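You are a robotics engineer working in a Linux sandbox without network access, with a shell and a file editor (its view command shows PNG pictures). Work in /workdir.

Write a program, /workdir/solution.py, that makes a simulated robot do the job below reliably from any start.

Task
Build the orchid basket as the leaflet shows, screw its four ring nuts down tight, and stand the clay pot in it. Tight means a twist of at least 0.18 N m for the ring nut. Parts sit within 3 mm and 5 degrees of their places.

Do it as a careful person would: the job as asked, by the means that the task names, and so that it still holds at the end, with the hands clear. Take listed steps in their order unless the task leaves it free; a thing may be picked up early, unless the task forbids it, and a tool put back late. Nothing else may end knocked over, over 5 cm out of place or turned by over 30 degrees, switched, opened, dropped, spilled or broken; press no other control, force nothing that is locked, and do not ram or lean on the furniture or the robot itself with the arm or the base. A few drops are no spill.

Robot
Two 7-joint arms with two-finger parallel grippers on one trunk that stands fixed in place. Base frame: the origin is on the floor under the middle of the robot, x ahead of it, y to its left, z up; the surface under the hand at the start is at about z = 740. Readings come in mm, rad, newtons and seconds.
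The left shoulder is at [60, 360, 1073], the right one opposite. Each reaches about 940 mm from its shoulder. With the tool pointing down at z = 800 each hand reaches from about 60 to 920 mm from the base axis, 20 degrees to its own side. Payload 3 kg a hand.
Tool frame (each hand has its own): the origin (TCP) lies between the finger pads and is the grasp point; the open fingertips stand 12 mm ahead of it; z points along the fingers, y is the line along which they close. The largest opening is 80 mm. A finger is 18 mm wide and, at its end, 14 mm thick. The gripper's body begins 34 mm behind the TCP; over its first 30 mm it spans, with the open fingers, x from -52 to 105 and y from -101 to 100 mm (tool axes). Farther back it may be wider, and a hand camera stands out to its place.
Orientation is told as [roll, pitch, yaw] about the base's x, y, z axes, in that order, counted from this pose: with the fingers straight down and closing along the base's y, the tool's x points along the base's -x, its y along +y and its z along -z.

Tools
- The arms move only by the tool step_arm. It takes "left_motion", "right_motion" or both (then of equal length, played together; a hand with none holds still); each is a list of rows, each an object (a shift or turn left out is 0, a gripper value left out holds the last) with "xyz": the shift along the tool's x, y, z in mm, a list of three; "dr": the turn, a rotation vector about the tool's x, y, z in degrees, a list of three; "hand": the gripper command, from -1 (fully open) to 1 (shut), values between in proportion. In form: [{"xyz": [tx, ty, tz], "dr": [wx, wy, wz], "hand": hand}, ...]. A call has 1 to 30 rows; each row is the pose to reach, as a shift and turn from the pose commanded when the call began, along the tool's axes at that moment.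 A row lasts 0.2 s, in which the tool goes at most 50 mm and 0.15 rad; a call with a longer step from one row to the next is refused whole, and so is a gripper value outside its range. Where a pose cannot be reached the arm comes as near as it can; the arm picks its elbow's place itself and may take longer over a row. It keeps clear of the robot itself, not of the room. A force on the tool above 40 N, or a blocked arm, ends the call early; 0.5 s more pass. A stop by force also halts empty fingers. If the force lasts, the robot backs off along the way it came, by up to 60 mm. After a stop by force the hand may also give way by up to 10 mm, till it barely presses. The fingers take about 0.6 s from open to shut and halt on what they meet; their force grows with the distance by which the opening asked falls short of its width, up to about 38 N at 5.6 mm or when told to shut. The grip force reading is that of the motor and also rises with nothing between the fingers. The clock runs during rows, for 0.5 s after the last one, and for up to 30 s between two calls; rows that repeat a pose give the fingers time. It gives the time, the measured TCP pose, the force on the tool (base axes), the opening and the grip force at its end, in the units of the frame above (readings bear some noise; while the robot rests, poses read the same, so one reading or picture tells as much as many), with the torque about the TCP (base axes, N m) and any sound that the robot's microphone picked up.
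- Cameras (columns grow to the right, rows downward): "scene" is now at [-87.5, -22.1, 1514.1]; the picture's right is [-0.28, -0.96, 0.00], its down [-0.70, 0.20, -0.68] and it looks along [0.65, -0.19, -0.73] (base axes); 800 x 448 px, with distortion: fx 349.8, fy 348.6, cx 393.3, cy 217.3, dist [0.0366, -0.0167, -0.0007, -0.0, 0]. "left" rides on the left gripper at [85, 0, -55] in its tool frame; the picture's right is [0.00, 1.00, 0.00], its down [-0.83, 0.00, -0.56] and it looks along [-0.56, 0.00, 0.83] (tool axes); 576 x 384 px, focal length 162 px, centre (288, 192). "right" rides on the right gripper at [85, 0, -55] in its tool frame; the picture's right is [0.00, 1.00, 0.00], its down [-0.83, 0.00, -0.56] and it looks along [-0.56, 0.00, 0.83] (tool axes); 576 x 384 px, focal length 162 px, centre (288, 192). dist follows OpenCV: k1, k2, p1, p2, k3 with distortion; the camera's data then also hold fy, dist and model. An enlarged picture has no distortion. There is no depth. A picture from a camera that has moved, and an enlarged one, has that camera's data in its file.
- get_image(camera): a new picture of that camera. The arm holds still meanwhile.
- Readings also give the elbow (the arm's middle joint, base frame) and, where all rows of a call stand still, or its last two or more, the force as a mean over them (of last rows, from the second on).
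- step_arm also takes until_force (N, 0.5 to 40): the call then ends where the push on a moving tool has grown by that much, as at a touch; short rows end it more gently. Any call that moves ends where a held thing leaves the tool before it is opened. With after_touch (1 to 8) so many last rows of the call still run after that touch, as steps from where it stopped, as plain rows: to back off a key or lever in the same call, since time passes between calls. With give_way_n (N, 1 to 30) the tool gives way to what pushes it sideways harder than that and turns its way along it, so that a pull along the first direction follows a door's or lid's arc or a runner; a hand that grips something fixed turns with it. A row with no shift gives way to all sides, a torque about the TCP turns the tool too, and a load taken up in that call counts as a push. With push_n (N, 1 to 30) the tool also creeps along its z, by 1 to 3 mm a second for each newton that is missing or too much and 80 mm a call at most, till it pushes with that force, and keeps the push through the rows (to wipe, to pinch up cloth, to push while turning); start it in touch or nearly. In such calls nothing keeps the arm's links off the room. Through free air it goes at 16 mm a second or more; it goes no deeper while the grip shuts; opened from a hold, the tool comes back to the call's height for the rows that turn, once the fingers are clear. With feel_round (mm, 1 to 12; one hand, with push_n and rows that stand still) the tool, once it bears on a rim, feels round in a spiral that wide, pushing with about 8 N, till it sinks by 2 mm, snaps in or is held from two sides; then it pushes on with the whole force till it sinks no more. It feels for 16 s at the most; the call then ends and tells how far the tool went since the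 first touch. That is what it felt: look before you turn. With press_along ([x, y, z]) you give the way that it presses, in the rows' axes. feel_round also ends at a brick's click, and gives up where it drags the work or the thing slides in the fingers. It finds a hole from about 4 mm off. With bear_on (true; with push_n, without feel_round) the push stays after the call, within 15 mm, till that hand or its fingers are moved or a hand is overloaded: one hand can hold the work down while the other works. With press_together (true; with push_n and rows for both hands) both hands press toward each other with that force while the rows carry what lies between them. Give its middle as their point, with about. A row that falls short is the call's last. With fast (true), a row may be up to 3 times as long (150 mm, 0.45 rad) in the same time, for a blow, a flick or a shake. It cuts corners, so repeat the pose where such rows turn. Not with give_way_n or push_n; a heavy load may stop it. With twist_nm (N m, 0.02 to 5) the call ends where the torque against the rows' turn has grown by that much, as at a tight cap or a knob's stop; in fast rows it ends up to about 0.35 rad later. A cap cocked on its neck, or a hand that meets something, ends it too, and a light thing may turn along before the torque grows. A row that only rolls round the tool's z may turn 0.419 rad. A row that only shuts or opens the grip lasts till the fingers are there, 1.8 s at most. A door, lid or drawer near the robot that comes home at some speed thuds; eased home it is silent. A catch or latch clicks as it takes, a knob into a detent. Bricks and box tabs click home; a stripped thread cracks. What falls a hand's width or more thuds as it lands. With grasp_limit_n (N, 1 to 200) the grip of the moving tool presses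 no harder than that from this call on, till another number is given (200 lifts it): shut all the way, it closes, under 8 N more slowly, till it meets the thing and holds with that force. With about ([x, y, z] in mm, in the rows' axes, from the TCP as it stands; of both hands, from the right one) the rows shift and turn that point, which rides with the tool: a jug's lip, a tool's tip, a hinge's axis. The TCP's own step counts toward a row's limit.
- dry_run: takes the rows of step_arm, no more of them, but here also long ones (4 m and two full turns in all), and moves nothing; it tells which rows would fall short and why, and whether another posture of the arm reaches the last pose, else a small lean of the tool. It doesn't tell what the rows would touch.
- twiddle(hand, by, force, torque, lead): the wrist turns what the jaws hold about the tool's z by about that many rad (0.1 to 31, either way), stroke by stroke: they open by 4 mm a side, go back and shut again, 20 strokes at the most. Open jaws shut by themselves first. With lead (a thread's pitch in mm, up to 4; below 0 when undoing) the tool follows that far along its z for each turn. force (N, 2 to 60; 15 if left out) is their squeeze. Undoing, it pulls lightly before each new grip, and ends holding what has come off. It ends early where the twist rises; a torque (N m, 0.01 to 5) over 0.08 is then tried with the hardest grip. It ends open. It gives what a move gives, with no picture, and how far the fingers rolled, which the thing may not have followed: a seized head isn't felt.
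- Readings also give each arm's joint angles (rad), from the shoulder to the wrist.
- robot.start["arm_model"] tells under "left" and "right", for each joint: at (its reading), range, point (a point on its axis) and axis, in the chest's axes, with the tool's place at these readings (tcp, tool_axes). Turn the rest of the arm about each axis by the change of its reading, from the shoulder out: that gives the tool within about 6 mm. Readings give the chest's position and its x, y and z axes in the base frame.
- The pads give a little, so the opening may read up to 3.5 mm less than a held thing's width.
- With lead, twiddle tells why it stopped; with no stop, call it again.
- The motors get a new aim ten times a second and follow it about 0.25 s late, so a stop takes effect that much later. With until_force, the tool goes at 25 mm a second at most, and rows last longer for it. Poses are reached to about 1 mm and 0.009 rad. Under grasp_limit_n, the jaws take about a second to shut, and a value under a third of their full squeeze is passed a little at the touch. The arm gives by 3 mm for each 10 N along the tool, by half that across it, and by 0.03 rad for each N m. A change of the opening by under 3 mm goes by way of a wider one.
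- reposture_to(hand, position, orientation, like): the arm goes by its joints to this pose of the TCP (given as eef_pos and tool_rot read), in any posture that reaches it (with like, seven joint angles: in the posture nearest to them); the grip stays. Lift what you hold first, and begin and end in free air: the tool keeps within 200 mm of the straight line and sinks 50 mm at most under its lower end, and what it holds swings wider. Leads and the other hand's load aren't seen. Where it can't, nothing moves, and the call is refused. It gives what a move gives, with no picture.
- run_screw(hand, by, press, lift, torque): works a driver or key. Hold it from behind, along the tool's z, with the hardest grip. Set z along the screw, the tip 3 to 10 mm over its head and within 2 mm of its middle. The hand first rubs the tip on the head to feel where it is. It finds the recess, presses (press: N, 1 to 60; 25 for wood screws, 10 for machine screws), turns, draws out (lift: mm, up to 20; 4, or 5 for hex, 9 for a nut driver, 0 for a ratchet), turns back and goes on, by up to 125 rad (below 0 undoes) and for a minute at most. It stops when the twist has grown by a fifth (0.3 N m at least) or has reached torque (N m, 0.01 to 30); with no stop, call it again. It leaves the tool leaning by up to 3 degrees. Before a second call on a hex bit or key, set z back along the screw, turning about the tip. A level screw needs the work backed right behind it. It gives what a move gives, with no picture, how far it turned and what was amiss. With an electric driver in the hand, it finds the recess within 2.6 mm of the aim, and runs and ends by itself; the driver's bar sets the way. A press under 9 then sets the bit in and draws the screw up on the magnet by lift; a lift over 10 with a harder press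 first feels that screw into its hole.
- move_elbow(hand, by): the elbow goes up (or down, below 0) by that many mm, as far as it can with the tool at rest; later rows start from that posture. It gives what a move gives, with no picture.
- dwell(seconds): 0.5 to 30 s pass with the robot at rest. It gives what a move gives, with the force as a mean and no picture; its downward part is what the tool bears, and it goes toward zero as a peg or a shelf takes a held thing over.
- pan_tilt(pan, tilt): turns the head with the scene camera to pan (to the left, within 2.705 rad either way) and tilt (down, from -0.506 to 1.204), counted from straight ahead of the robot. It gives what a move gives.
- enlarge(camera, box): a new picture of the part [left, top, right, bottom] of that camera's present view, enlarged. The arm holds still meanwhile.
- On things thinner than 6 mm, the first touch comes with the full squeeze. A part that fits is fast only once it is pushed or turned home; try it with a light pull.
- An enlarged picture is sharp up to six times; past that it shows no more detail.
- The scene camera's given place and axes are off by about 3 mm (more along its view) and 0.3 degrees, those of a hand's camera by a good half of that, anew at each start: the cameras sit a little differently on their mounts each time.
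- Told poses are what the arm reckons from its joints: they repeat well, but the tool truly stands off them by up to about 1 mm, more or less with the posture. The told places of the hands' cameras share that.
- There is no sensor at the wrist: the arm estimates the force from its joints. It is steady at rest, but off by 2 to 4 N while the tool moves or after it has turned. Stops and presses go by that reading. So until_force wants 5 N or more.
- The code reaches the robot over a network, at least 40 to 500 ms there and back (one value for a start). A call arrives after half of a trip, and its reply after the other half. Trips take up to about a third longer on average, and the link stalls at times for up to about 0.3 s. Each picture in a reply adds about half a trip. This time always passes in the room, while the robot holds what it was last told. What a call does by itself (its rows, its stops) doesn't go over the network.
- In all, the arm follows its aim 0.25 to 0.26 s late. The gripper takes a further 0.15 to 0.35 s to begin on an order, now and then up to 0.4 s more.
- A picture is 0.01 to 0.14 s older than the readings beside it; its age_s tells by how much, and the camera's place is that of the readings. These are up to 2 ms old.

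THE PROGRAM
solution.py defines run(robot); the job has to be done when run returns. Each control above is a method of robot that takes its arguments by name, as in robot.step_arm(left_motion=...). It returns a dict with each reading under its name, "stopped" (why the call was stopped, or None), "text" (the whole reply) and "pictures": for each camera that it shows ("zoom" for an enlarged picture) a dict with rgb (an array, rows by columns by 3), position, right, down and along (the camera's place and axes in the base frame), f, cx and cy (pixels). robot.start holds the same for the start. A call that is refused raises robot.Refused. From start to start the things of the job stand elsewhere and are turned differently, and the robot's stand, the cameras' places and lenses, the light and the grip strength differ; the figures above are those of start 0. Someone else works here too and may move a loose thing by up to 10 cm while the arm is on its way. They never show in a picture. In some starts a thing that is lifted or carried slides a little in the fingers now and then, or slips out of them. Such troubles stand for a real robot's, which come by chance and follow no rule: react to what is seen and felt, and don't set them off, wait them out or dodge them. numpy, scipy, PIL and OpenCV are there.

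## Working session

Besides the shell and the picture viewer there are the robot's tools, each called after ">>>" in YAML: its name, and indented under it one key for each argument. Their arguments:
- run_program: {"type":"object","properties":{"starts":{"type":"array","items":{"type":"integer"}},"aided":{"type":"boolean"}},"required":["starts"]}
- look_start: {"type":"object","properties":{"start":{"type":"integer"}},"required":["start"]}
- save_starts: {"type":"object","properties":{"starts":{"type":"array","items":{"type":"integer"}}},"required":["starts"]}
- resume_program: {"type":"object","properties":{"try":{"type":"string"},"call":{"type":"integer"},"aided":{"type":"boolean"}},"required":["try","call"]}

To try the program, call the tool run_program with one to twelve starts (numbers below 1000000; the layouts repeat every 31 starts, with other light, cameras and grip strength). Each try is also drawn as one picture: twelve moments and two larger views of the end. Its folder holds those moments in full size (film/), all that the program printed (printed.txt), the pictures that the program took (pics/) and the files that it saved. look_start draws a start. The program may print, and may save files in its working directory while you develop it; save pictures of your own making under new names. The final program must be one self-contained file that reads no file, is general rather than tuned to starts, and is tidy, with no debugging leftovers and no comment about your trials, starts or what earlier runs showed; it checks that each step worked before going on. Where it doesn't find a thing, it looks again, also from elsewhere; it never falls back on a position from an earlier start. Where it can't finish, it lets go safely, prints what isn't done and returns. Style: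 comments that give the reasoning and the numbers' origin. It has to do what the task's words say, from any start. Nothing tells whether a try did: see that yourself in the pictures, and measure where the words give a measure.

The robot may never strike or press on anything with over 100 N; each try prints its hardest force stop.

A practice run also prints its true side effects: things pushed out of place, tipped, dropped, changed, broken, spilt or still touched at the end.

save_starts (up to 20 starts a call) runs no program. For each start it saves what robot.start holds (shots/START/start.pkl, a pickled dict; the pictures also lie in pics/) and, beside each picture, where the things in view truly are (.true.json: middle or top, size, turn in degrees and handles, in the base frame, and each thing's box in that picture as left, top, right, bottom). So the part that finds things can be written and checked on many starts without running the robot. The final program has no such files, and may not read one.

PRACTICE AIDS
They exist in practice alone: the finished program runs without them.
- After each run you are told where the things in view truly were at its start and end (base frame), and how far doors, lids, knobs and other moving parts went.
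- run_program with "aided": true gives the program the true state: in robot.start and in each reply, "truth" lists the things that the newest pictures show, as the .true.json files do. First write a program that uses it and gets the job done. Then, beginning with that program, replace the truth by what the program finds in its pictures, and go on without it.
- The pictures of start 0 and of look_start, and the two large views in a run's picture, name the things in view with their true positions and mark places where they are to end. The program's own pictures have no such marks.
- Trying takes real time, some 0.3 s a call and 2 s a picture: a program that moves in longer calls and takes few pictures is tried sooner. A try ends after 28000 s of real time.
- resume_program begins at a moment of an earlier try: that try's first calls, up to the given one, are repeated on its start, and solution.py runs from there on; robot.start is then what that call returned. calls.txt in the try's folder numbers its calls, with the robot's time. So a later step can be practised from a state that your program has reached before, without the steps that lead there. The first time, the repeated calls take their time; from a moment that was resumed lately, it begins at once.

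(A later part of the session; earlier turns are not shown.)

```bash
cd /workdir/dev; cat src/30_arm.py src/35_grasps.py
```

```text
# ---------------------------------------------------------------- the arms
# The tool with its fingers straight down, closing along y; its camera is then on the
# robot's side and looks outward.
DOWN = np.diag([-1.0, 1.0, -1.0, 1.0])
ROW_MM, ROW_RAD, ROLL_RAD = 45.0, 0.145, 0.4    # just within a row's limits
HOVER = TABLE + 150     # the TCP's height for looking and travelling, over rods and pot
TOUCH = 8.0         # N; the force reading itself wanders by 4 N while the tool moves
# Openings that tell of a part in the fingers: slats are 16 by 18 mm, rods and rings 6,
# a ring on edge 31, the pot's wall 5.
GRIPPED = {'dark': (13, 21), 'pale': (13, 21), 'nut': (3, 34), 'pot': (2.5, 12), 'floor': (3, 9)}
# What rides on the hand beside the gripper, in the tool frame: a small box, the
# camera, its bracket, and the flange with its bump.
HAND_FITTINGS = [(pose((-41, 0, -62)), (13, 18, 20)), (pose((93, 0, -65.5)), (19, 15, 18.5)),
                 (pose((55, 0, -82), (0, -0.38, 0)), (30, 12, 7)),
                 (pose((0, 0, -140)), (45, 45, 30)), (pose((0, 0, -135)), (25, 93, 25))]


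@functools.lru_cache(maxsize=None)
def hand_solids(opening):
    """The hand in the tool frame.  All but the fingers is grown by 4 mm, so that it
    keeps further off than they must."""
    body, *fingers = [(pose(middle), half) for middle, half in hand_boxes(opening)]
    return fingers + grown([body] + HAND_FITTINGS, 4)


def tool_at(x, y, z, yaw):
    return flat(x, y, z, yaw) @ DOWN


def raised(frame, height):
    return pose(height * UP) @ frame


def at_height(frame, z):
    return raised(frame, z - frame[2, 3])


def between(start, goal, spin=None):
    """Poses from start to goal, a row apart.  spin: how far to turn about the vertical
    on the way, which may be the long way round."""
    spin = wrap(yaw_of(goal) - yaw_of(start)) if spin is None else spin
    shift = goal[:3, 3] - start[:3, 3]
    lean = turn_of(inverse(start) @ pose(turn=-spin * UP) @ goal)
    count = math.ceil(max(np.linalg.norm(shift) / ROW_MM,
                          (abs(spin) + np.linalg.norm(lean)) / ROW_RAD, 1e-6))
    shares = np.arange(1, count + 1)[:, None] / count
    poses = np.tile(np.eye(4), (count, 1, 1))
    poses[:, :3, :3] = Rotation.from_rotvec(shares * spin * UP).as_matrix() @ start[:3, :3] \
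        @ Rotation.from_rotvec(shares * lean).as_matrix()
    poses[:, :3, 3] = start[:3, 3] + shares * shift
    return list(poses)


def from_above(tool, z=HOVER):
    """The pose at a height over another one, and the way down from there."""
    return at_height(tool, z), between(at_height(tool, z), tool)


def rolls(start, angle):
    """Poses that only turn the tool about its own axis, which may be further apart."""
    count = math.ceil(abs(angle) / ROLL_RAD)
    return [start @ pose(turn=UP * angle * (k + 1) / count) for k in range(count)]


class Linkage:
    """An arm's joints, from the model that the robot gives."""

    def __init__(self, start, side):
        model = start['arm_model'][side]
        chest = pose(start['chest position'])
        chest[:3, :3] = np.array(start['chest axes']).T
        self.zero, self.limits = np.array(model['at']), np.array(model['range'])
        self.points = apply(chest, model['point'])
        self.axes = np.array(model['axis']) @ chest[:3, :3].T
        self.axes /= np.linalg.norm(self.axes, axis=1, keepdims=True)
        self.tool = pose(model['tcp'])
        self.tool[:3, :3] = np.array(model['tool_axes']).T
        self.tool = chest @ self.tool
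        self.shoulder = self.points[0]
        self.sense = np.sign(self.axes[0, 2])   # the left arm mirrors the right one

    def chain(self, joints):
        """The tool's pose, and each joint's point and axis."""
        turns = Rotation.from_rotvec(self.axes * (joints - self.zero)[:, None]).as_matrix()
        frame, points, axes = np.eye(4), np.empty((7, 3)), np.empty((7, 3))
        for k, turn in enumerate(turns):
            points[k] = frame[:3, :3] @ self.points[k] + frame[:3, 3]
            axes[k] = frame[:3, :3] @ self.axes[k]
            frame[:3, :3] = frame[:3, :3] @ turn
            frame[:3, 3] = points[k] - frame[:3, :3] @ self.points[k]
        return frame @ self.tool, points, axes

    def step(self, joints, goal):
        """The posture at a pose close by.  The robot gets there by the least motion of
        its joints, and so does this.  None at the end of the reach or of a joint."""
        for _ in range(8):
            tool, points, axes = self.chain(joints)
            error = np.append((goal - tool)[:3, 3] / 1000, turn_of(goal @ inverse(tool)))
            if np.abs(error[:3]).max() < 1e-3 and np.abs(error[3:]).max() < 5e-3:
                free = (joints > self.limits[:, 0] + 0.15) & (joints < self.limits[:, 1] - 0.15)
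                # The elbow is straight at 0.47, the wrist at 0; there the arm loses its way.
                return joints if free.all() and joints[3] > 0.75 and joints[5] > 0.15 else None
            rates = np.vstack([np.cross(axes, tool[:3, 3] - points).T / 1000, axes.T])
            change = rates.T @ np.linalg.solve(rates @ rates.T + 1e-5 * np.eye(6), error)
            joints = joints + change * min(1, 0.4 / np.abs(change).max())
        return None

    def follow(self, joints, poses):
        """The postures along a path, or None if it cannot be followed."""
        postures = []
        for goal in poses:
            joints = self.step(joints, goal)
            if joints is None:
                return None
            postures.append(joints)
        return postures

    def spans(self, tool):
        """A quick test of the reach.  The wrist lies 207 mm behind the TCP and 88 mm off
        the tool's axis; it may be 710 mm from the shoulder, and must pass it at 270."""
        behind = tool[:3, 3] - 207 * tool[:3, 2] - self.shoulder
        x, y, z = behind @ tool[:3, :3]
        return math.hypot(math.hypot(x, y) - 88, z) < 710 and abs(self.roll(tool)) < 2.55 \
            and math.hypot(math.hypot(*behind[:2]) - 88, max(behind[2], 0)) > 270

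    def bearing(self, point):
        return math.atan2(point[1] - self.shoulder[1], point[0] - self.shoulder[0])

    def easy_yaw(self, point):
        """The yaw of the tool over a point that has the last joint in mid range."""
        return self.bearing(point) - self.sense * self.limits[6].mean()

    def roll(self, tool):
        """About how far from mid range the last joint is at a pose."""
        return wrap(self.easy_yaw(tool[:3, 3]) - yaw_of(tool @ DOWN))

    def upright(self, tool, swing=0.0):
        """The posture at a pose with the elbow over the arm, or swung to its left."""
        joints = np.array([0, 0.5, 0, 1.7, 0, 0.95, self.limits[6].mean()])
        joints[[0, 2, 6]] += self.sense * np.array(
            [self.bearing(tool[:3, 3]) + swing, -swing, self.roll(tool)])
        postures = self.follow(joints, between(self.chain(joints)[0], tool)[::-3][::-1])
        return postures[-1] if postures else None

    def solids(self, joints):
        """Boxes round the elbow, the forearm (it bulges inward) and the wrist's two joints."""
        _, points, axes = self.chain(joints)
        forearm, inward, down = self.sense * axes[4:]

        def box(middle, along, across, half):
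            frame = pose(middle)
            frame[:3, :3] = np.column_stack([along, across, np.cross(along, across)])
            return frame, half
        return [box(points[3], forearm, axes[3], (65, 111, 65)),
                box(points[4] - 150 * forearm + 37 * inward, forearm, inward, (150, 93, 55)),
                box(points[5] + 37 * inward, down, inward, (48, 93, 48)),
                box(points[6] - 92 * down, down, inward, (95, 50, 50))]


class Arm:
    """One arm: its readings, the pose last asked of it, and its plain moves."""

    def __init__(self, robot, side):
        self.robot, self.side = robot, side
        self.linkage = Linkage(robot.start, side)
        self.read(robot.start)
        self.aim = self.tool.copy()
        self.camera_error = None            # in the tool frame, once it is measured
        self.part, self.held = None, None   # what it holds, and its pose in the tool frame

    def read(self, reply):
        def value(name):
            return np.array(reply[f'{self.side}_{name}'])
        self.tool = pose(value('eef_pos'))
        self.tool[:3, :3] = Rotation.from_euler('xyz', value('tool_rot')).as_matrix() @ DOWN[:3, :3]
        self.joints, self.opening = value('joint angles'), float(value('opening'))
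        self.force, self.torque = value('ft_force'), value('ft_torque')

    def load(self):
        return Part(self.part.kind, self.held).solids() if self.part else []

    def solids(self):
        return placed(self.tool, hand_solids(self.opening)) + self.linkage.solids(self.joints)

    def rows(self, poses):
        moves = [inverse(self.aim) @ goal for goal in poses]
        return [{'xyz': move[:3, 3].tolist(), 'dr': np.degrees(turn_of(move)).tolist()}
                for move in moves]

    def play(self, rows, **options):
        """Run rows, and tell why they were stopped, if they were."""
        reply = self.robot.step_arm(**{self.side + '_motion': rows}, **options)
        self.read(reply)
        return reply['stopped']

    def is_at(self, goal, mm, rad):
        error = inverse(goal) @ self.tool
        return np.linalg.norm(error[:3, 3]) < mm and np.linalg.norm(turn_of(error)) < rad

    def run(self, poses, opening=None):
        """Follow a path through free air."""
        for first in range(0, len(poses), 30):
            part = poses[first:first + 30]
            rows = self.rows(part)
            if opening is not None:
                rows[0]['hand'] = 1 - opening / 40
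            stopped = self.play(rows)
            # Rows count from the pose last asked for; where the tool is not there,
            # that pose is no longer known and the measured one stands in for it.
            self.aim = part[-1] if not stopped and self.is_at(part[-1], 2, 0.015) else self.tool
            if stopped or not self.is_at(part[-1], 12, 0.06):
                raise Trouble(f'the {self.side} arm did not arrive ({stopped})')

    def move(self, goal, opening=None):
        self.run(between(self.aim, goal), opening)

    def settle(self):
        """Take out the millimetre or so by which the tool stands off its aim."""
        goal, self.aim = self.aim, self.tool
        self.move(goal)

    def creep(self, goal, force):
        """Go straight and slowly to goal; True if the force ended the move before."""
        start, poses = self.aim, between(self.aim, goal)
        stopped = self.play(self.rows(poses), until_force=force)
        self.aim = goal.copy()
        if stopped:     # the aim then lies on the line, as far along as the tool got
            way = (goal - start)[:3, 3]
            share = (self.tool - start)[:3, 3] @ way / (way @ way + 1e-9)
            self.aim[:3, 3] = start[:3, 3] + share * way
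        if not self.is_at(self.aim, 3, 0.02):
            self.aim = self.tool
        return bool(stopped)

    def feel(self, goal, force=TOUCH):
        """Go to goal; True if the tool met something before.  The joints' friction can
        pass for a touch, so only a second stop at the same place counts as one."""
        last = None
        for _ in range(5):
            if not self.creep(goal, force):
                return not self.is_at(goal, 4, 0.05)
            if last is not None and self.is_at(last, 1.2, 0.05):
                break
            last = self.tool
        return True

    def strain(self, poses, openings=()):
        """Aim at poses while something may hold the tool back, as the arm is a spring.
        openings: (row, width) for rows in which the fingers move."""
        rows = self.rows(poses)
        for row, opening in openings:
            rows[row]['hand'] = 1 - opening / 40
        stopped = self.play(rows)
        self.aim = self.tool if stopped else poses[-1]
        if stopped:
            raise Trouble(f'the {self.side} arm was stopped ({stopped})')

    def roll(self, angle):
        self.strain(rolls(self.aim, angle))

    def ratchet(self, opening, back, angle):
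        """Open the fingers, roll back, shut them and roll on."""
        way_back = [self.aim] + rolls(self.aim, -back)
        self.strain(way_back + way_back[-1:] + rolls(way_back[-1], angle),
                    [(0, opening), (len(way_back), 0)])

    def bear_down(self, force):
        """Aim deeper till the tool pushes with this force; 3 mm add about 7 N."""
        for _ in range(12):
            if self.force[2] > force:
                return
            self.strain([raised(self.aim, -3 if self.force[2] < force - 6 else -1.5)])
        raise Trouble(f'the {self.side} hand has nothing to bear on')

    def grip(self, opening, force=200):
        """Open the fingers to a width; 0 shuts them, with full force unless told less."""
        self.play([{'hand': 1 - opening / 40}], grasp_limit_n=force)

    def holds(self):
        """Whether the opening is that of the part which it has taken."""
        least, most = GRIPPED[self.part.sort()] if self.part else (0, 0)
        return least < self.opening < most

    def reposture(self, joints):
        """Swing the elbow, in steps so small that the tool hardly leaves its place."""
        orientation = Rotation.from_matrix((self.aim @ DOWN)[:3, :3]).as_euler('xyz').tolist()
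        count = math.ceil(np.abs(joints - self.joints).max() / 0.35)
        for like in np.linspace(self.joints, joints, count + 1)[1:]:
            reply = self.robot.reposture_to(hand=self.side, position=self.aim[:3, 3].tolist(),
                                            orientation=orientation, like=like.tolist())
            self.read(reply)
            if reply['stopped']:
                self.aim = self.tool
                raise Trouble(f'the {self.side} elbow did not swing ({reply["stopped"]})')

    def picture(self, box):
        picture = self.robot.enlarge(camera=self.side, box=box)['pictures']['zoom']
        view = View(picture, [(self.tool, hand_boxes(self.opening))])
        if self.camera_error is not None:
            view.eye -= self.tool[:3, :3] @ self.camera_error
        if self.part:
            view.screens.append((self.tool @ self.held, SHAPES[self.part.kind].boxes))
        return view

    def look_at(self, points, margin=6):
        """A picture enlarged to these points (camera data as in the task)."""
        x, y, z = (apply(inverse(self.tool), points) - (85, 0, -55)).T
        depth = np.maximum(0.829 * z - 0.559 * x, 10)
        pixels = (288, 192) + 162 * np.column_stack([y, -0.829 * x - 0.559 * z]) / depth[:, None]
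        low = np.clip(pixels.min(0) - margin, 0, (576, 335))    # lower down is the gripper
        high = np.clip(pixels.max(0) + margin, 0, (576, 335))
        height = 2 * math.ceil(min(max((high - low)[0] / 1.5, (high - low)[1], 64), 384) / 2)
        size = np.array([height * 3 // 2, height])
        corner = np.clip((low + high - size) / 2, 0, (576, 384) - size).astype(int)
        return self.picture([*corner.tolist(), *(corner + size).tolist()])


# ---------------------------------------------------------------- ways to take a part
RESTING = {kind: 0 for kind in SHAPES}      # the heights of the parts' origins
RESTING.update({'dark': SLAT[2], 'pale': SLAT[2], 'fallen dark': SLAT[1], 'fallen pale': SLAT[1]})
FLIPS = (0, math.pi)
PITCHES = np.arange(-5, 6) * 0.14      # a hand that leans toward its shoulder reaches further
# To stand a nut up the hand swings between these leans, at which it just clears the
# table.  That leaves the nut 0.38 off upright; from within 0.62 it tips onto its base.
SWING_FROM, SWING_TO = 0.44, 0.97
FINGERS = 6     # so many of the hand's boxes, the first ones, are its fingers


class Grasp:
    """A way to take a part, in the part's own frame.

    The fingers close across heading at point, with the hand pitched about the line
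    on which they close.  They may come rolled or twisted, as shutting turns the part
    into line: tool is the pose to go to, hold the one after shutting.
    """

    def __init__(self, cost, point, heading, opening, pitch=0, roll=0, twist=0):
        self.cost, self.opening = cost, opening
        base, lean = flat(*point, heading), pose(turn=(0, pitch, 0)) @ DOWN
        self.hold = base @ lean
        self.tool = base @ pose(turn=(0, 0, twist)) @ pose(turn=(roll, 0, 0)) @ lean
        self.solids = placed(self.tool, hand_solids(opening))


def tip_depth(pitch):
    """How far the lowest edge of a pitched finger lies under the TCP."""
    return 12 * math.cos(pitch) + 9.5 * abs(math.sin(pitch))


def slat_grasps(resting):
    """Only an upright hand near the middle fits between the rods; one rod then passes
    inside the camera, which leaves more room with the hand 4 to 14 mm off toward it.
    The fingertips stay 3.5 mm over the table, and open by 4.5 mm a side, or by 2.5."""
    def grasp(along, flip, opening, pitch=0):
        point = (-along * math.cos(flip), 0, 3.5 - resting + tip_depth(pitch))
        return Grasp(abs(along) / 10 + 8 * abs(pitch) + (27 - opening), point, flip, opening, pitch)
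    direct = [grasp(*choice) for choice in itertools.product((4, 14), FLIPS, (27, 23))]
    other = [grasp(*choice) for choice in itertools.product(
        (0, -30, 30, -48, 48, -62, 62), FLIPS, (27, 23), PITCHES)]
    return direct, other


def presses(alongs, acrosses, top):
    """The hand is 200 mm wide, too wide for a part that lies along the leaflet, the wall
    or the basket.  Such a part, or one out of reach, is drawn out under the shut
    fingertips, which cling to it better than the table does.  They bear on a slat's
    trailing side, as on the leading one they would roll it over."""
    grasps = []
    for along, across, heading, pitch in itertools.product(
            alongs, acrosses, np.arange(20) * math.pi / 10, PITCHES):
        edge = 9.5 * np.sign(pitch) * math.cos(pitch) - 12 * math.sin(pitch)
        point = (along - edge * math.cos(heading), across - edge * math.sin(heading),
                 top + tip_depth(pitch))
        grasps.append(Grasp(abs(along) / 20 + 12 * abs(pitch), point, heading, 0, pitch))
        grasps[-1].across = across
    return grasps


def slat_rollers():
    """To roll a slat back off its side, the fingertips bear on 3.5 mm of its leading edge.
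    There must be room for them to go on by 30 mm, and for the slat to fall."""
    grasps = []
    for along, side, flip in itertools.product((0, -30, 30), (-1, 1), FLIPS):
        grasp = Grasp(abs(along) / 20, (along, side * (SLAT[2] - 3.5 + 9), SLAT[1] + 12),
                      flip + math.pi / 2, 0)
        grasp.across = side
        grasp.solids += placed(pose((0, side * 30, -5)), grasp.solids) \
            + [(pose((0, side * 22, 0)), (83, 12, 6))]
        grasps.append(grasp)
    return grasps


def nut_grasps():
    """The pads lie flat on the ring.  From up to 0.5 rad askew they turn it into line;
    from further they may pinch it on edge, which will do to set it down elsewhere."""
    def grasp(flip, twist, pitch=0):
        return Grasp(4 * abs(twist) + 8 * abs(pitch), (0, 0, RING_AT + 1.5), flip,
                     24 + 18 * abs(math.sin(twist)), pitch, twist=twist)
    direct = [grasp(*choice) for choice in itertools.product(FLIPS, np.linspace(-0.5, 0.5, 5))]
    other = [grasp(*choice) for choice in itertools.product(
        FLIPS, np.linspace(-1.5, 1.5, 17), PITCHES)]
    return direct, other


def fallen_nut_grasps():
    """A fallen nut is pinched by its ring's edges, with the fingertips 1 mm over the table.
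    To stand it up, the hand first leans over the ring as far as its camera allows."""
    def grasp(heading, pitch):
        return Grasp(8 * abs(pitch) + 4 * abs(math.sin(heading)), (0, 0, 1 + tip_depth(pitch)),
                     heading, 42, pitch)
    return [grasp(math.pi, -SWING_FROM)], [
        grasp(flip + turn, pitch) for flip in FLIPS for turn in (0, -0.3, 0.3, -0.6, 0.6) for pitch in PITCHES]


def pot_grasp(around, flip, roll=0, pitch=0):
    """The pot is wider than the hand opens, so it is held by its wall, just under the
    rim.  A hand that leans out from the pot tips it up off the table as it shuts."""
    point = (-47.5 * math.sin(around), 47.5 * math.cos(around), POT_HEIGHT - 6)
    return Grasp(20 * roll + 12 * abs(pitch), point, around + flip, 24, pitch,
                 roll=-roll * math.cos(flip))


def pot_grasps():
    choices = list(itertools.product(np.arange(24) * math.pi / 12, FLIPS, (0, 0.12, 0.24)))
    return ([pot_grasp(*choice) for choice in choices],
            [pot_grasp(*choice, pitch) for choice in choices for pitch in PITCHES[1::2]])


def floor_grasps():
    """The floor hangs level from one rod if the fingers close along its diagonal."""
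    return [Grasp(0, rod + (ROD_TOP - 25) * UP, math.atan2(rod[1], rod[0]) + flip + math.pi / 2, 24)
            for rod in RODS for flip in FLIPS]


@functools.lru_cache(maxsize=None)
def grasps_for(kind):
    """A kind's grasps by their use: 'direct' ones put it on the basket, or right it if it
    has fallen; 'other' ones will do to set it down elsewhere, and a 'press' to draw it along."""
    if Part(kind, None).is_slat():
        direct, other = slat_grasps(RESTING[kind])
        uses = [direct if kind in LAYERS else slat_rollers(), other,
                presses((0, -22, 22, -44, 44, -66, 66), (-3.5, 3.5), RESTING[kind])]
    elif kind == 'fallen nut':
        uses = [*fallen_nut_grasps(), presses([5], [0], 9)]
    elif kind == 'floor':
        uses = [[], floor_grasps(), []]
    else:
        uses = [*(nut_grasps() if kind == 'nut' else pot_grasps()), []]
    own = Part(kind, np.eye(4)).solids() + [(pose(-(RESTING[kind] + 50) * UP), (500, 500, 50))]
    return {use: [grasp for grasp in grasps if clearance(grasp.solids[FINGERS:], own) > 0]
            for use, grasps in zip(('direct', 'other', 'press'), uses)}
```

```bash
cd /workdir/dev; cat src/40_plan.py; cat inject.py; cat build.sh; cat trace.py
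```

```text
# ---------------------------------------------------------------- planning
SWINGS = (0, 0.3, -0.3, 0.6, -0.6)      # of the elbow, about the line to the wrist
# Where an arm waits while the other works: by its own shoulder, high over the table.
PARKED = {'left': tool_at(380, 450, 1050, 0), 'right': tool_at(380, -370, 1100, 0)}
HEAD = (pose((-60, 0, 1450)), (130, 110, 170))      # the robot's own, round its camera
TABLE_TOP = (pose((700, 0, TABLE - 20)), (700, 1000, 20))


class Move:
    """A part, the arm and grasp to take it with, and where to set it down, if at all."""

    def __init__(self, arm, part, grasp, spot=None):
        self.arm, self.part, self.grasp, self.spot = arm, part, grasp, spot
        self.cost, self.joints = grasp.cost, None

    def tool(self):
        return self.part.frame @ self.grasp.tool

    def is_drag(self):
        return not self.grasp.opening and self.spot is not None

    def hand(self):
        """Boxes round the hand and its arm, at the part."""
        return placed(self.part.frame, self.grasp.solids) + self.arm.linkage.solids(self.joints)

    def solids(self):
        """The room that it takes to get the part off its place."""
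        if not self.is_drag():
            return self.hand()
        pull = (self.spot - self.part.frame)[:3, 3]
        return swept(self.hand(), pull) + swept(grown(self.part.solids(), 3), pull)[1:]


def swept(solids, shift):
    count = math.ceil(np.linalg.norm(shift) / 20)
    return [solid for step in np.linspace(0 * shift, shift, count + 1)
            for solid in placed(pose(step), solids)]


def work_room(basket):
    """The room that the hands need at the basket: the fingers reach 22 mm beyond its
    sides, and the grippers' bodies, from 68 mm over the table on, 100 mm."""
    return [(basket @ pose(48 * UP), (102, 102, 48)), (basket @ pose(168 * UP), (180, 180, 100))]


def ways(linkage, start, goal):
    """Paths from start to goal: the straight one, then ones that run ever higher up,
    or that draw back to open space and turn the hand there."""
    def line(a, b):     # the way round that keeps the last joint within its range
        return between(a, b, linkage.roll(a) - linkage.roll(b)
                       + linkage.bearing(b[:3, 3]) - linkage.bearing(a[:3, 3]))
    yield line(start, goal)
    via = (500, math.copysign(180, linkage.shoulder[1]))
    for rise in (0, 50, 110):
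        z = max(start[2, 3], goal[2, 3]) + rise
        turns = [tool_at(*via, z, linkage.easy_yaw(via) - linkage.roll(end)) for end in (start, goal)]
        for stops in ([at_height(start, z), at_height(goal, z)], turns,
                      [at_height(start, z), *turns, at_height(goal, z)]):
            stops = [start, *stops, goal]
            yield [at for a, b in zip(stops, stops[1:]) for at in line(a, b)]


class Planner:
    """Works out grasps, free places and paths from what is known of the scene."""

    def __init__(self, scene, arms):
        self.scene, self.arms = scene, arms
        self.target = None  # where the basket is to go, while that is being cleared
        # Till the wall has been seen, it is taken to be just clear of the right shoulder.
        self.assumed_wall = min(arm.linkage.shoulder[1] for arm in arms) - 145
        self.waiting = {arm: placed(PARKED[other.side], hand_solids(80))
                        + other.linkage.solids(other.linkage.upright(PARKED[other.side]))
                        for arm, other in (arms, arms[::-1])}

    def site(self):
        return self.scene.basket if self.target is None else self.target

    def room(self):
        """What must not be touched, grown by the error of its survey."""
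        wall = self.assumed_wall if self.scene.wall is None else self.scene.wall
        return grown(self.scene.leaflets + self.scene.strangers, 3) \
            + [(pose((500, wall - 200, 1200)), (1500, 200, 1000))]

    def fixtures(self, part=None):
        """The room and the basket, unless that is the part to be moved."""
        moving = part is not None and part.kind == 'floor'
        return self.room() + ([] if moving else self.scene.basket_solids())

    def obstacles(self, part=None):
        return self.fixtures(part) + [solid for other in self.scene.parts if other is not part
                                      for solid in other.solids()]

    def reaches(self, arm, tool, others):
        return self.posture(arm, tool, others) is not None

    def posture(self, arm, tool, others):
        """One in which the arm can come down to a pose, clear of others and the other arm."""
        if not (arm.linkage.spans(tool) and arm.linkage.spans(at_height(tool, HOVER))):
            return None
        others = others + grown(self.waiting[arm], 30) + [HEAD, TABLE_TOP]
        for swing in SWINGS:
            low = arm.linkage.upright(tool, swing)
            rise = low is not None and arm.linkage.follow(low, between(tool, at_height(tool, HOVER)))
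            if rise and clearance(arm.linkage.solids(low) + arm.linkage.solids(rise[-1]), others) > 5:
                return low
        return None

    def moves(self, part, use, arms, others):
        """The grasps of one use that are clear of others and in reach, the best first."""
        grasps = [grasp for grasp in grasps_for(part.kind)[use]
                  if any(arm.linkage.spans(part.frame @ grasp.tool) for arm in arms)]
        gaps = clearances([grasp.solids for grasp in grasps], placed(inverse(part.frame), others))
        moves = []
        for (grasp, room), arm in itertools.product(zip(grasps, gaps), arms):
            if room > 0.5:
                move = Move(arm, part, grasp)
                stretch = gap(move.tool(), pose(arm.linkage.shoulder))
                move.cost += abs(stretch - 550) / 60 - 0.7 * min(room, 10)
                moves.append(move)
        for move in sorted(moves, key=lambda move: move.cost):
            move.joints = self.posture(move.arm, move.tool(), others)
            if move.joints is not None:
                yield move

    def first_move(self, part, uses, arms, others):
        return next((move for use in uses for move in self.moves(part, use, arms, others)), None)

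    def can_take(self, part, spot, use, arms):
        """Whether a part could be taken from a spot, with the basket built beside it."""
        others = grown(self.obstacles(part) + [basket_solid(self.site())], (5, 5, 0))
        return self.first_move(Part(part.kind, spot), [use], arms, others) is not None

    def free_spot(self, move, arms, keep_clear=()):
        """A pose near by where the move's part can be set down, with room for the
        fingers all round, and from where one of arms can take it directly."""
        part, others = move.part, self.obstacles(move.part)
        spots = [flat(x, y, TABLE + RESTING[part.kind], yaw_of(part.frame) + turn)
                 for x in np.arange(self.scene.front + 50, 800, 25) for y in range(-450, 300, 25)
                 for turn in np.arange(-3, 5) * math.pi / 4]
        spots = [spot for spot in spots if move.arm.linkage.spans(spot @ move.grasp.hold)]
        # The pot is tall enough to hinder the hand at parts well away from it.
        extra = 50 if part.kind == 'pot' else 0
        bounds = others + work_room(self.site()) + list(keep_clear) \
            + [(pose((self.scene.front - 500, 0, TABLE)), (500, 1000, 100))]
        gaps = clearances([grown(Part(part.kind, spot).solids(), (extra, extra, 0)) for spot in spots],
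                          bounds) + extra
        ranked = [(gap(spot, part.frame) + 25 * abs(wrap(yaw_of(spot) - yaw_of(part.frame)))
                   - 8 * min(room, 40 + extra), spot) for spot, room in zip(spots, gaps) if room > 22]
        hand = hand_solids(move.grasp.opening)
        for _, spot in sorted(ranked, key=lambda entry: entry[0])[:400]:
            tool = spot @ move.grasp.hold
            if clearance(placed(tool, hand), others) > 1 and self.reaches(move.arm, tool, others) \
                    and self.can_take(part, spot, 'direct', arms):
                return spot
        return None

    def shift(self, part, arms, keep_clear=(), depth=2):
        """The next move toward having a part where one of arms can take it directly:
        to carry it to a free spot, to draw it out, or to shift what is in its way."""
        others = self.obstacles(part)
        carries = [move for arm in self.arms
                   for move in itertools.islice(self.moves(part, 'other', [arm], others), 2)]
        for move in sorted(carries, key=lambda move: move.cost):
            move.spot = self.free_spot(move, arms, keep_clear)
            if move.spot is not None:
                return move
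        move = None if carries else next(self.drags(part, arms, others), None)
        if move or not depth:
            return move
        wishes = list(itertools.islice(self.moves(part, 'other', self.arms, self.fixtures()), 8)) \
            or list(itertools.islice(self.drags(part, arms, self.fixtures()), 4))
        for wish in sorted(wishes, key=lambda wish: len(self.in_way(wish.solids(), part))):
            for other in self.in_way(wish.solids(), part):
                move = self.shift(other, self.arms, [*keep_clear, *wish.solids()], depth - 1)
                if move:
                    return move
        return None

    def drags(self, part, arms, others):
        """Ways to draw a part to where it can be taken, if possible directly."""
        holds = list(itertools.islice(self.moves(part, 'press', self.arms, others), 40))
        pulls = [length * np.array([-math.cos(angle), math.sin(angle), 0])
                 for length in (40, 70, 100, 130, 170) for angle in (0, 0.4, -0.4, 0.8, -0.8, 1.3, -1.3)]
        pulls = [pull for pull in pulls
                 if holds and clearance(swept(grown(part.solids(), 3), pull)[1:], others) > 0]
        for (use, takers), pull in itertools.product((('direct', arms), ('other', self.arms)), pulls):
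            spot = pose(pull) @ part.frame
            if not self.first_move(Part(part.kind, spot), [use], takers, grown(others, (5, 5, 0))):
                continue
            for press in holds:
                move = copy.copy(press)
                move.spot = spot
                if move.grasp.across * (pull @ part.frame[:3, 1]) <= 0 \
                        and clearance(move.solids(), others) > 0 \
                        and self.reaches(move.arm, spot @ move.grasp.tool, others):
                    yield move
                    break

    def in_way(self, solids, part=None):
        return [other for other in self.scene.parts
                if other is not part and clearance(other.solids(), solids) <= 0.5]

    def next_move(self, kind, arms):
        """How to go on with getting a part of this kind into the hand of one of arms.
        Parts near the basket go first, which makes room there."""
        parts = sorted(self.scene.loose(kind), key=lambda part: gap(part.frame, self.scene.basket))
        moves = itertools.chain(
            (self.first_move(part, ['direct'], arms, self.obstacles(part)) for part in parts),
            (self.shift(part, arms, depth=depth) for depth in (0, 2) for part in parts))
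        return next(filter(None, moves), None)

    def workplace(self, basket):
        """Whether the basket stands well on the table there, with room for the hands,
        and with its rods, 93 mm out, in easy reach of both arms."""
        return all(460 < gap(basket, pose(arm.linkage.shoulder)) < 690 for arm in self.arms) \
            and basket[0, 3] > self.scene.front + 130 and abs(basket[1, 3]) < 150 \
            and clearance(work_room(basket), self.room()) > 5

    def basket_spot(self):
        """The workplace for the basket at which the fewest parts are in its way or could
        no longer be taken, and those parts."""
        spots = [flat(x, y, TABLE, yaw_of(self.scene.basket))
                 for x in range(400, 660, 15) for y in range(-135, 150, 15)]
        spots = [spot for spot in spots if self.workplace(spot)]
        if not spots:
            raise Trouble('there is no place for the basket that both arms reach')
        towers = grown([basket_solid(spot, STACK_TOP + NUT_HEIGHT) for spot in spots], 8)
        blocked, costs = [], np.array([gap(spot, pose((520, 0, 0))) / 300 for spot in spots])
        # When a nut comes tight it turns the basket a little, and swings its corners out.
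        swings = [[(spot @ flat(0, 0, 20, k * math.pi / 8), (150, 30, 20)) for k in range(8)] for spot in spots]
        costs += np.maximum(-clearances(swings, self.room()), 0) / 8
        for part in self.scene.parts:
            for use, cost in (('direct', 1), ('other', 3), ('press', 3)):
                moves = list(itertools.islice(self.moves(part, use, self.arms, self.room()), 6))
                if moves:
                    break
            shut_in = [separations(move.hand(), towers).min(0) < 0 for move in moves]
            under = clearances([work_room(spot) for spot in spots], part.solids()) < 0
            blocked.append(under | (np.all(shut_in, 0) & bool(moves)))
            costs += cost * blocked[-1]
        best = costs.argmin()
        return spots[best], [part for part, flags in zip(self.scene.parts, blocked) if flags[best]]

    def route(self, arm, goal, then=()):
        """A clear path to goal, from which the arm can go on through the poses then.
        It comes in legs, each with the posture to take first, or None to keep the one."""
        others = self.obstacles(arm.part) + [solid for other in self.arms if other is not arm
                                             for solid in other.solids()]
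        hand = hand_solids(arm.opening if arm.part else 80) + arm.load()
        linkage = arm.linkage
        if not linkage.spans(goal):
            return None

        def hand_room(poses):
            return clearances([placed(at, hand) for at in poses], others).min()

        def arm_room(postures):
            return clearance([solid for joints in postures for solid in linkage.solids(joints)],
                             others + [HEAD])
        # Where an end of the path is itself tight, the rest may be as tight.
        hand_least = min(12, hand_room([arm.aim, goal])) - 1.5
        arm_least = min(0, arm_room([arm.joints]) - 3)

        def postures_along(joints, poses):
            """Clear postures along poses: going on from joints, or else such that the
            elbow stands well at the end or at the beginning."""
            starts = ((linkage.upright(poses[end], swing), 1 + 2 * end)
                      for swing in SWINGS for end in (-1, 0))
            for first, way in itertools.chain([(joints, 1)], starts):
                postures = first is not None and linkage.follow(first, poses[::way])
                if postures and abs(postures[::way][0][6] - joints[6]) < 1.5 \
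                        and np.abs(np.array(postures)[:, 2]).max() < 1.3 and arm_room(postures) > arm_least:
                    return postures[::way]
            return None
        for path in ways(linkage, arm.aim, goal):
            if hand_room(path) < hand_least:
                continue
            # A long turn of the hand swings the elbow, which is then set right under way.
            route, joints, at = [], arm.joints, arm.aim
            for first in range(0, len(path), 8):
                leg = path[first:first + 8]
                rest = list(then) if first + 8 >= len(path) else []
                postures = postures_along(joints, [at] + leg + rest)
                if postures is None:
                    break
                if np.abs(postures[0] - joints).max() > 0.05:
                    route.append((postures[0], leg))
                else:
                    posture, before = route.pop() if route else (None, [])
                    route.append((posture, before + leg))
                joints, at = postures[len(leg)], leg[-1]
            else:
                return route
        return None


# ======== fault injection (development only)
_run2 = run
def run(robot):
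    seed = int(abs(sum(robot.start['left_eef_pos']) + sum(robot.start['head pan, tilt']) * 1000) * 10) if 'head pan, tilt' in robot.start else int(robot.start['pictures']['scene']['rgb'][::7, ::7].sum())
    rng = np.random.default_rng(seed); mode = MODES[seed % len(MODES)]
    drops = {'slat': set(rng.choice(10, 3, replace=False).tolist()), 'nut': set()}[mode]; ndrops = {0, 2} if mode == 'nut' else {3}
    log('mode', mode, drops, ndrops)
    play, go, tip, fetch = Arm.play, Hands.go, Job.rod_tip, Hands.fetch
    def fetch2(self, kind):
        arm = fetch(self, kind); S = self.scene
        n, D = (len(S.nuts), ndrops) if kind == 'nut' else (len(S.slats), drops)
        STATE['armed'] = kind != 'pot' and n in D; D.discard(n)
        STATE['offset'] = np.append(OFFSET * np.array([math.cos(seed), math.sin(seed)]), 0) * (kind == 'nut' and n == 1)
        return arm
    def play2(self, rows, **o):
        if STATE.get('armed') and self.part and len(rows) > 3 and not o:
            STATE['armed'] = False; k = int(rng.integers(0, len(rows) - 1)); rows = [dict(r) for r in rows[:k + 4]]
            rows[k]['hand'] = 1 - (self.opening + 8) / 40; play(self, rows); play(self, [{'hand': 1}])
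            log(STATE['spy'].n, 'DROP', self.part.kind, k, short(self.tool), 'basket', short(STATE['job'].scene.basket)[[0, 1, 5]], len(STATE['job'].scene.slats)); return 'dropped'
        return play(self, rows, **o)
    enter = Job.enter_rod
    def enter2(self, arm, rod):
        Job.rod_tip = lambda s, r: tip(s, r) + STATE.get('offset', 0)
        try: r = enter(self, arm, rod)
        finally: Job.rod_tip = tip
        log(STATE['spy'].n, '   enter', r, STATE.get('offset'), 'held', short(arm.held @ DOWN)[:3], 'foot', ((arm.tool @ arm.held)[:3, 3] - tip(self, rod)).round(1)); return r
    def skip(self):
        rod = next(rod for rod in self.scene.nuts if rod not in self.down); self.find_nut(rod); self.down.add(rod)
    Arm.play, Hands.fetch, Job.enter_rod, Job.run_down = play2, fetch2, enter2, skip
    _run2(robot)
# usage: build.sh [stop expression] [state pickle]
cd /workdir/dev; (cat src/*.py hooks.py; echo "STOP = '''$1'''"; echo "RESUME = '$( [ -n "$2" ] && python -c "import sys;print(open('$2','rb').read().hex())")'"; cat trace.py) > ../solution.py; python -m py_compile ../solution.py
_run, _fit = run, fit
STATE = {}
def fit(view, shape, frame, span):
    out = _fit(view, shape, frame, span)
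    if not STATE.get('quiet'): STATE.setdefault('fits', []).append(out)
    return out
def near_truth(frame, word):
    T = [t for t in STATE['spy'].truth if word in t['name']]
    if not T: return ''
    t = min(T, key=lambda t: math.hypot(*(np.array(t['centre'][:2]) - frame[:2, 3])))
    return f"d{(frame[:3, 3] - t['centre']).round(1)} dyaw {wrap(math.degrees(yaw_of(frame)) - t['yaw'], 180):.1f} tilt {t.get('tilt')}"
WORD = dict(dark='dark', pale='pale', nut='nut', pot='pot', floor='basket')
def best(): 
    f = STATE.get('fits') or [(np.eye(4), 0)]; return max(f, key=lambda r: r[1])
def wrapm(cls, name, before=None, after=None):
    f = getattr(cls, name)
    def g(self, *a, **k):
        STATE['fits'] = []; t = time.time()
        if before: log(STATE['spy'].n, name, before(self, *a, **k))
        try: r = f(self, *a, **k)
        except Exception as e:
            if not getattr(e, 'seen', 0):
                e.seen = 1; log(STATE['spy'].n, '!!', name, repr(e)[:300], 'q', round(best()[1], 2), short(best()[0]))
                if not isinstance(e, Trouble): log(traceback.format_exc())
            raise
        if after: log(STATE['spy'].n, '  ', name, after(self, r, *a, **k))
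        return r
    setattr(cls, name, g)
for n in ('site_basket', 'calibrate', 'add_slat', 'check_slat', 'add_nut', 'run_down', 'tighten', 'add_pot', 'centre_pot', 'recover', 'finish'):
    def bef(s):
        pickle.dump(dict(scene=s.scene.__dict__ | {'parts': [(p.kind, p.frame) for p in s.scene.parts]}, errs=[a.camera_error for a in s.arms], job={k: v for k, v in s.__dict__.items() if k not in ('arms', 'scene', 'planner', 'refused', 'next_step')}), open(f"st{STATE['spy'].n}.pkl", 'wb'))
        return f"t={STATE['spy'].last.get('clock')} real {time.time() - STATE['t0']:.0f}"
    wrapm(Job, n, bef, (lambda s, r: [a.camera_error for a in s.arms]) if n == 'calibrate' else None)
wrapm(Hands, 'survey', lambda s: STATE['spy'].seen.clear() or '', lambda s, r: f'{s.scene.complete()} ' + str({k: len(s.scene.loose(k)) for k in SHAPES if s.scene.loose(k)}) + str([(p.kind, short(p.frame)[[0, 1, 5]].round().tolist()) for p in s.scene.parts if FALLEN in p.kind]) + f' TRUE {odd()}')
wrapm(Hands, 'carry_out', lambda s, m: f"{m.arm.side[0]} {m.part.kind} {short(m.part.frame)[[0, 1, 5]]} o{m.grasp.opening:.0f} tilt {math.degrees(math.acos(min(1, -m.tool()[2, 2]))):.0f} {'' if m.spot is None else short(m.spot)[[0, 1, 5]]}")
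wrapm(Hands, 'look_round', None, lambda s, r, a, p: near_truth(p.frame, WORD[p.sort()]) + f" q {max([q for f, q in STATE['fits'] if gap(f, p.frame) < 3] + [0]):.2f}")
wrapm(Hands, 'find_held', None, lambda s, r, a, v: f"{short(a.held @ DOWN)} q {best()[1]:.2f} " + near_truth(a.tool @ a.held, WORD[a.part.sort()]))
wrapm(Job, 'look_at_basket', None, lambda s, r, *a: f"q {best()[1]:.2f} " + near_truth(s.scene.basket, 'basket'))
wrapm(Job, 'check_slat', None, lambda s, r: f"q {STATE['fits'][-1][1]:.2f} {short(inverse(s.scene.basket @ slat_place(*s.scene.slats[-1])) @ STATE['fits'][-1][0])}")
wrapm(Job, 'find_nut', None, lambda s, r, *a: f"q {best()[1]:.2f} z {r[1][2, 3]:.1f} " + near_truth(r[1], 'nut'))
wrapm(Job, 'turn_home', None, lambda s, r, a, *k: f"{r} open {a.opening} turned {s.turned[k[0]] / math.pi:.2f} F {a.force} z {a.tool[2, 3]}")
wrapm(Job, 'press_slat', None, lambda s, r: f"{r:.1f}")
wrapm(Job, 'centre_pot', None, lambda s, r: f"{s.centred} " + ' '.join(f"{(inverse(s.scene.basket) @ f)[:3, 3]} q{q:.2f}" for f, q in STATE['fits']))
wrapm(Job, 'basket_turn', None, lambda s, r, a, *k: f"{r:.3f} q {best()[1]:.2f} n {len(STATE['fits'])} " + near_truth(s.scene.basket, 'basket'))
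wrapm(Hands, 'roll_over', lambda s, m: '')
wrapm(Hands, 'stand_up', lambda s, a: f'open {a.opening}', lambda s, r, a: f'{short(a.tool @ DOWN)}')
def odd(): return [(t['name'][:4], t['centre'], t['yaw'], t.get('tilt')) for t in STATE['spy'].seen.values() if t.get('tilt')]
def run(robot):
    STATE['spy'], STATE['t0'] = Spy(robot), time.time()
    job = Job(STATE['spy'])
    if RESUME:
        d = pickle.loads(bytes.fromhex(RESUME)); job.scene.__dict__.update(d['scene']); job.scene.parts = [Part(k, f) for k, f in job.scene.parts]; job.__dict__.update(d['job'])
        for a, e in zip(job.arms, d['errs']): a.camera_error = e
    STATE['job'] = job
    if STOP:
        nxt = job.next_step
        job.next_step = lambda: None if eval(STOP, {'job': job, 'n': STATE['spy'].n, 'S': job.scene}) else nxt()
    job.work()
    log('end real', round(time.time() - STATE['t0']))
```

```bash
cd /workdir/runs; ls -d 02[5-9]_* 030_* | tr '\n' ' '; echo; grep -H -E "slipped|slid in|not seen in the hand" 02[3-9]_*/log.txt 030_start118/log.txt | cut -c1-200 | head -30
```

```text
025_start1 026_start1 027_start1 028_start1 029_start100 029_start101 029_start102 029_start103 029_start104 029_start105 029_start106 029_start107 029_start108 029_start109 029_start110 029_start111 030_start112 030_start113 030_start114 030_start115 030_start116 030_start117 030_start118 030_start119 030_start120 030_start121 030_start122 030_start123 
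023_start3/log.txt:119 !! add_slat Trouble('the slat has slid in the fingers') q 0.65 [519.5  -2.3 882.1  -0.2  -4.  -87.8]
029_start102/log.txt:29 !! carry_out Trouble('the floor part slipped out of the fingers') q 0.81 [ 808.8 -101.7  740.     0.     0.   -24.7]
029_start111/log.txt:345 !! find_held Trouble('the nut part is not seen in the hand') q 0.37 [ 468.1  102.7  870.9   -0.2   -0.  -167. ]
029_start111/log.txt:360 !! recover Trouble('the nut part slipped out of the fingers') q 0 [0. 0. 0. 0. 0. 0.]
030_start118/log.txt:203 !! find_held Trouble('the pale part is not seen in the hand') q 0.47 [447.9  -6.9 887.8   0.2   0.3  91.5]
030_start118/log.txt:353 !! add_nut Trouble('the nut has slid in the fingers') q 0.64 [ 376.7   49.8  861.3    0.    -4.9 -162. ]
```

```bash
cd /workdir/runs; grep -h "find_held" 029_*/log.txt | awk '{print}' | python3 -c "
import sys,re
for l in sys.stdin:
    m=re.search(r'\[([^\]]*)\]',l)
    if not m or '!!' in l: continue
    v=[float(x) for x in m.group(1).split()]
    if len(v)==6 and abs(v[4])>1.5: print(l.strip()[:140])
" | head -20; sed -n '/^33[0-9] /,/^362 /p' 029_start111/log.txt | cut -c1-170 | head -30; grep -E "^(33[5-9]|34[0-9]|35[0-9]|360) " 029_start111/calls.log | cut -c1-200
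```

```text
923    find_held [  0.6  41.2  86.6   0.    3.5 -90. ] q 0.71 d[  1.5  -0.2 -45.1] dyaw 14.8 tilt 3
299    find_held [ -14.7   -0.7   12.5   -0.    -2.6 -179.9] q 0.75 d[ 0.9  0.5 -1.2] dyaw -0.2 tilt 3
875    find_held [ -0.2  41.1  85.6   0.3   3.2 -90. ] q 0.73 d[  2.2  -0.8 -44.3] dyaw -50.9 tilt 3
893    find_held [ -0.8  40.1  85.9   0.3   2.8 -90. ] q 0.72 d[  2.8  -0.2 -44.9] dyaw 64.3 tilt 3
64    find_held [ -14.4    0.2   11.     0.2   -2.5 -179.8] q 0.72 d[ 1.3  0.2 -2.2] dyaw -0.3 tilt 1
91    find_held [ -5.3   0.3   8.7  -0.2   1.6 180. ] q 0.73 d[ 1.3  0.7 -1.3] dyaw 0.3 tilt 1
858    find_held [ -0.2  40.4  86.5   0.5   3.3 -90. ] q 0.70 d[  3.1  -0.8 -44.6] dyaw 21.9 tilt 3
134    find_held [  -5.4   -0.2    9.6   -0.2    1.6 -179.9] q 0.68 d[ 1.7 -0.6 -3. ] dyaw 0.1 tilt 0
66    find_held [-2.5 -0.4  9.5 -0.1  1.7  0.1] q 0.66 d[-0.2 -0.6 -2.9] dyaw 0.3 tilt 0
909    find_held [ -1.1 -40.9  86.   -0.1  -3.3 -75. ] q 0.66 d[ -2.7   0.3 -44.7] dyaw -70.8 tilt 3
178    find_held [-13.    0.1   9.1   0.1   2.8   0.1] q 0.71 d[-0.2 -0.8 -0.3] dyaw -0.0 tilt 3
330    basket_turn -0.012 q 0.75 n 1 d[ -0.3  -1.  -52. ] dyaw -0.5 tilt 0
332    basket_turn 0.028 q 0.73 n 1 d[ -0.3  -0.6 -52. ] dyaw -0.1 tilt 0
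334 add_nut t=612.3 real 1299
334 carry_out r nut [ 566.3 -440.6  -29.4] o33 tilt 0 
336    look_round d[ -1.   -0.5 -21. ] dyaw -1.0 tilt 0 q 0.73
344    look_at_basket q 0.76 d[ -0.  -1. -52.] dyaw -0.3 tilt 0
345 !! find_held Trouble('the nut part is not seen in the hand') q 0.37 [ 468.1  102.7  870.9   -0.2   -0.  -167. ]
345 recover t=631.6 real 1339
349 !! recover Trouble('the nut part did not come down on the table') q 0 [0. 0. 0. 0. 0. 0.]
349 recover t=646.3 real 1371
352 !! recover Trouble('the nut part did not come down on the table') q 0 [0. 0. 0. 0. 0. 0.]
352 recover t=654.6 real 1394
355 !! recover Trouble('the nut part did not come down on the table') q 0 [0. 0. 0. 0. 0. 0.]
355 recover t=662.1 real 1410
358 !! recover Trouble('the nut part did not come down on the table') q 0 [0. 0. 0. 0. 0. 0.]
358 recover t=670.6 real 1428
360 !! recover Trouble('the nut part slipped out of the fingers') q 0 [0. 0. 0. 0. 0. 0.]
360 finish t=673.7 real 1435
end real 1437
335 614.8 step r 9  [ 566.7 -441.4  888.4] [  0.2   0.3 -58. ] o 80.0 F [0.5 4.9 4.7] Tz -0.31  
336 enlarge r [95, 6, 455, 246]
337 616.3 step r 1  [ 566.7 -440.7  872.9] [  0.1   0.5 -58.5] o 32.2 F [-0.8  3.2  4.9] Tz -0.25  
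338 617.0 step r 1  [ 566.7 -440.7  872.8] [  0.1   0.5 -58.5] o 32.2 F [-0.7  3.1  4.9] Tz -0.25  
339 621.8 step r 3 {'un': 8.0} [ 566.4 -440.6  767.3] [  0.1   0.  -58.6] o 32.2 F [ 0.7  1.6 -0.3] Tz -0.03  
340 623.0 step r 1  [ 566.5 -440.5  767. ] [  0.1   0.  -58.6] o 5.2 F [ 0.5  1.7 -0.3] Tz 0.0  
341 624.1 step r 3  [ 565.7 -440.7  890.1] [  0.1   0.  -58.6] o 5.2 F [ 1.1  1.3 -2.3] Tz -0.14  
342 630.8 step r 30  [476.7  87.2 902.4] [   0.4    0.1 -174.6] o 5.2 F [ 0.4 -4.3 -6.8] Tz 0.36  
343 631.6 step r 1  [471.9 103.4 905.8] [  -0.2    0.  -166.4] o 5.2 F [ 1.1 -4.4 -6.2] Tz 0.38  
344 enlarge r [141, 0, 576, 290]
345 enlarge r [214, 200, 361, 298]
346 633.1 step r 1  [472.  103.3 905.7] [  -0.3    0.  -166.5] o 5.2 F [ 0.8 -4.2 -6. ] Tz 0.37  
347 639.9 step r 30  [ 550.3 -400.3  891.6] [ -0.1   0.1 -50.3] o 5.2 F [ 0.9  1.  -0.4] Tz -0.1  
348 641.1 step r 3  [ 558.5 -450.5  890. ] [ -0.1   0.2 -75. ] o 5.2 F [ 0.5  0.8 -0.5] Tz -0.08  
349 646.3 step r 3 {'un': 8.0} [ 558.1 -451.1  782.8] [ -0.1   0.2 -74.9] o 5.2 F [ 1.6  0.2 -0.1] Tz -0.14 stopped in row 3 (right hand): the force on the tool changed by as much as was asked; the co
350 647.4 step r 3  [ 557.5 -449.8  890.1] [ -0.2   0.2 -74.9] o 5.2 F [ 0.5  0.2 -0.6] Tz -0.06  
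351 649.4 step r 6  [ 608.6 -399.   889.7] [ -0.2  -0.3 -30.4] o 5.2 F [-0.4 -0.4 -2.2] Tz -0.04  
352 654.6 step r 3 {'un': 8.0} [ 608.4 -399.6  782.9] [ -0.2  -0.5 -30.3] o 5.2 F [ 2.  -0.5  2.2] Tz 0.22 stopped in row 3 (right hand): the force on the tool changed by as much as was asked; the com
353 655.8 step r 3  [ 608.8 -399.7  890.2] [ -0.2  -0.2 -30.3] o 5.2 F [ 2.2 -1.   0.3] Tz 0.13  
354 656.9 step r 2  [ 533.4 -375.1  890.6] [  0.2   0.2 -29.7] o 5.2 F [ 1.5 -0.7  0.3] Tz 0.11  
355 662.1 step r 3 {'un': 8.0} [ 534.  -375.2  782.7] [  0.2   0.3 -29.7] o 5.2 F [ 0.3  1.1 -0.9] Tz 0.17 stopped in row 3 (right hand): the force on the tool changed by as much as was asked; the com
356 663.3 step r 3  [ 533.8 -375.7  889.6] [  0.2   0.3 -29.7] o 5.2 F [ 0.9  0.6 -0.4] Tz 0.1  
357 665.3 step r 6  [ 482.6 -449.8  890. ] [  0.1   0.  -75. ] o 5.2 F [0.8 1.7 1.1] Tz 0.04  
358 670.6 step r 3 {'un': 8.0} [ 482.6 -449.9  782.9] [  0.1   0.  -75.4] o 5.2 F [ 1.2 -1.3 -0.5] Tz 0.03 stopped in row 3 (right hand): the force on the tool changed by as much as was asked; the com
359 671.7 step r 3  [ 482.2 -450.   889.1] [  0.    0.  -75.4] o 5.2 F [-0.1 -1.4 -1.5] Tz -0.07  
360 673.7 step r 6  [ 583.2 -324.4  889.3] [ -0.4  -0.2 -29.9] o 0.0 F [ 0.3 -1.1 -1.7] Tz -0.05  
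```

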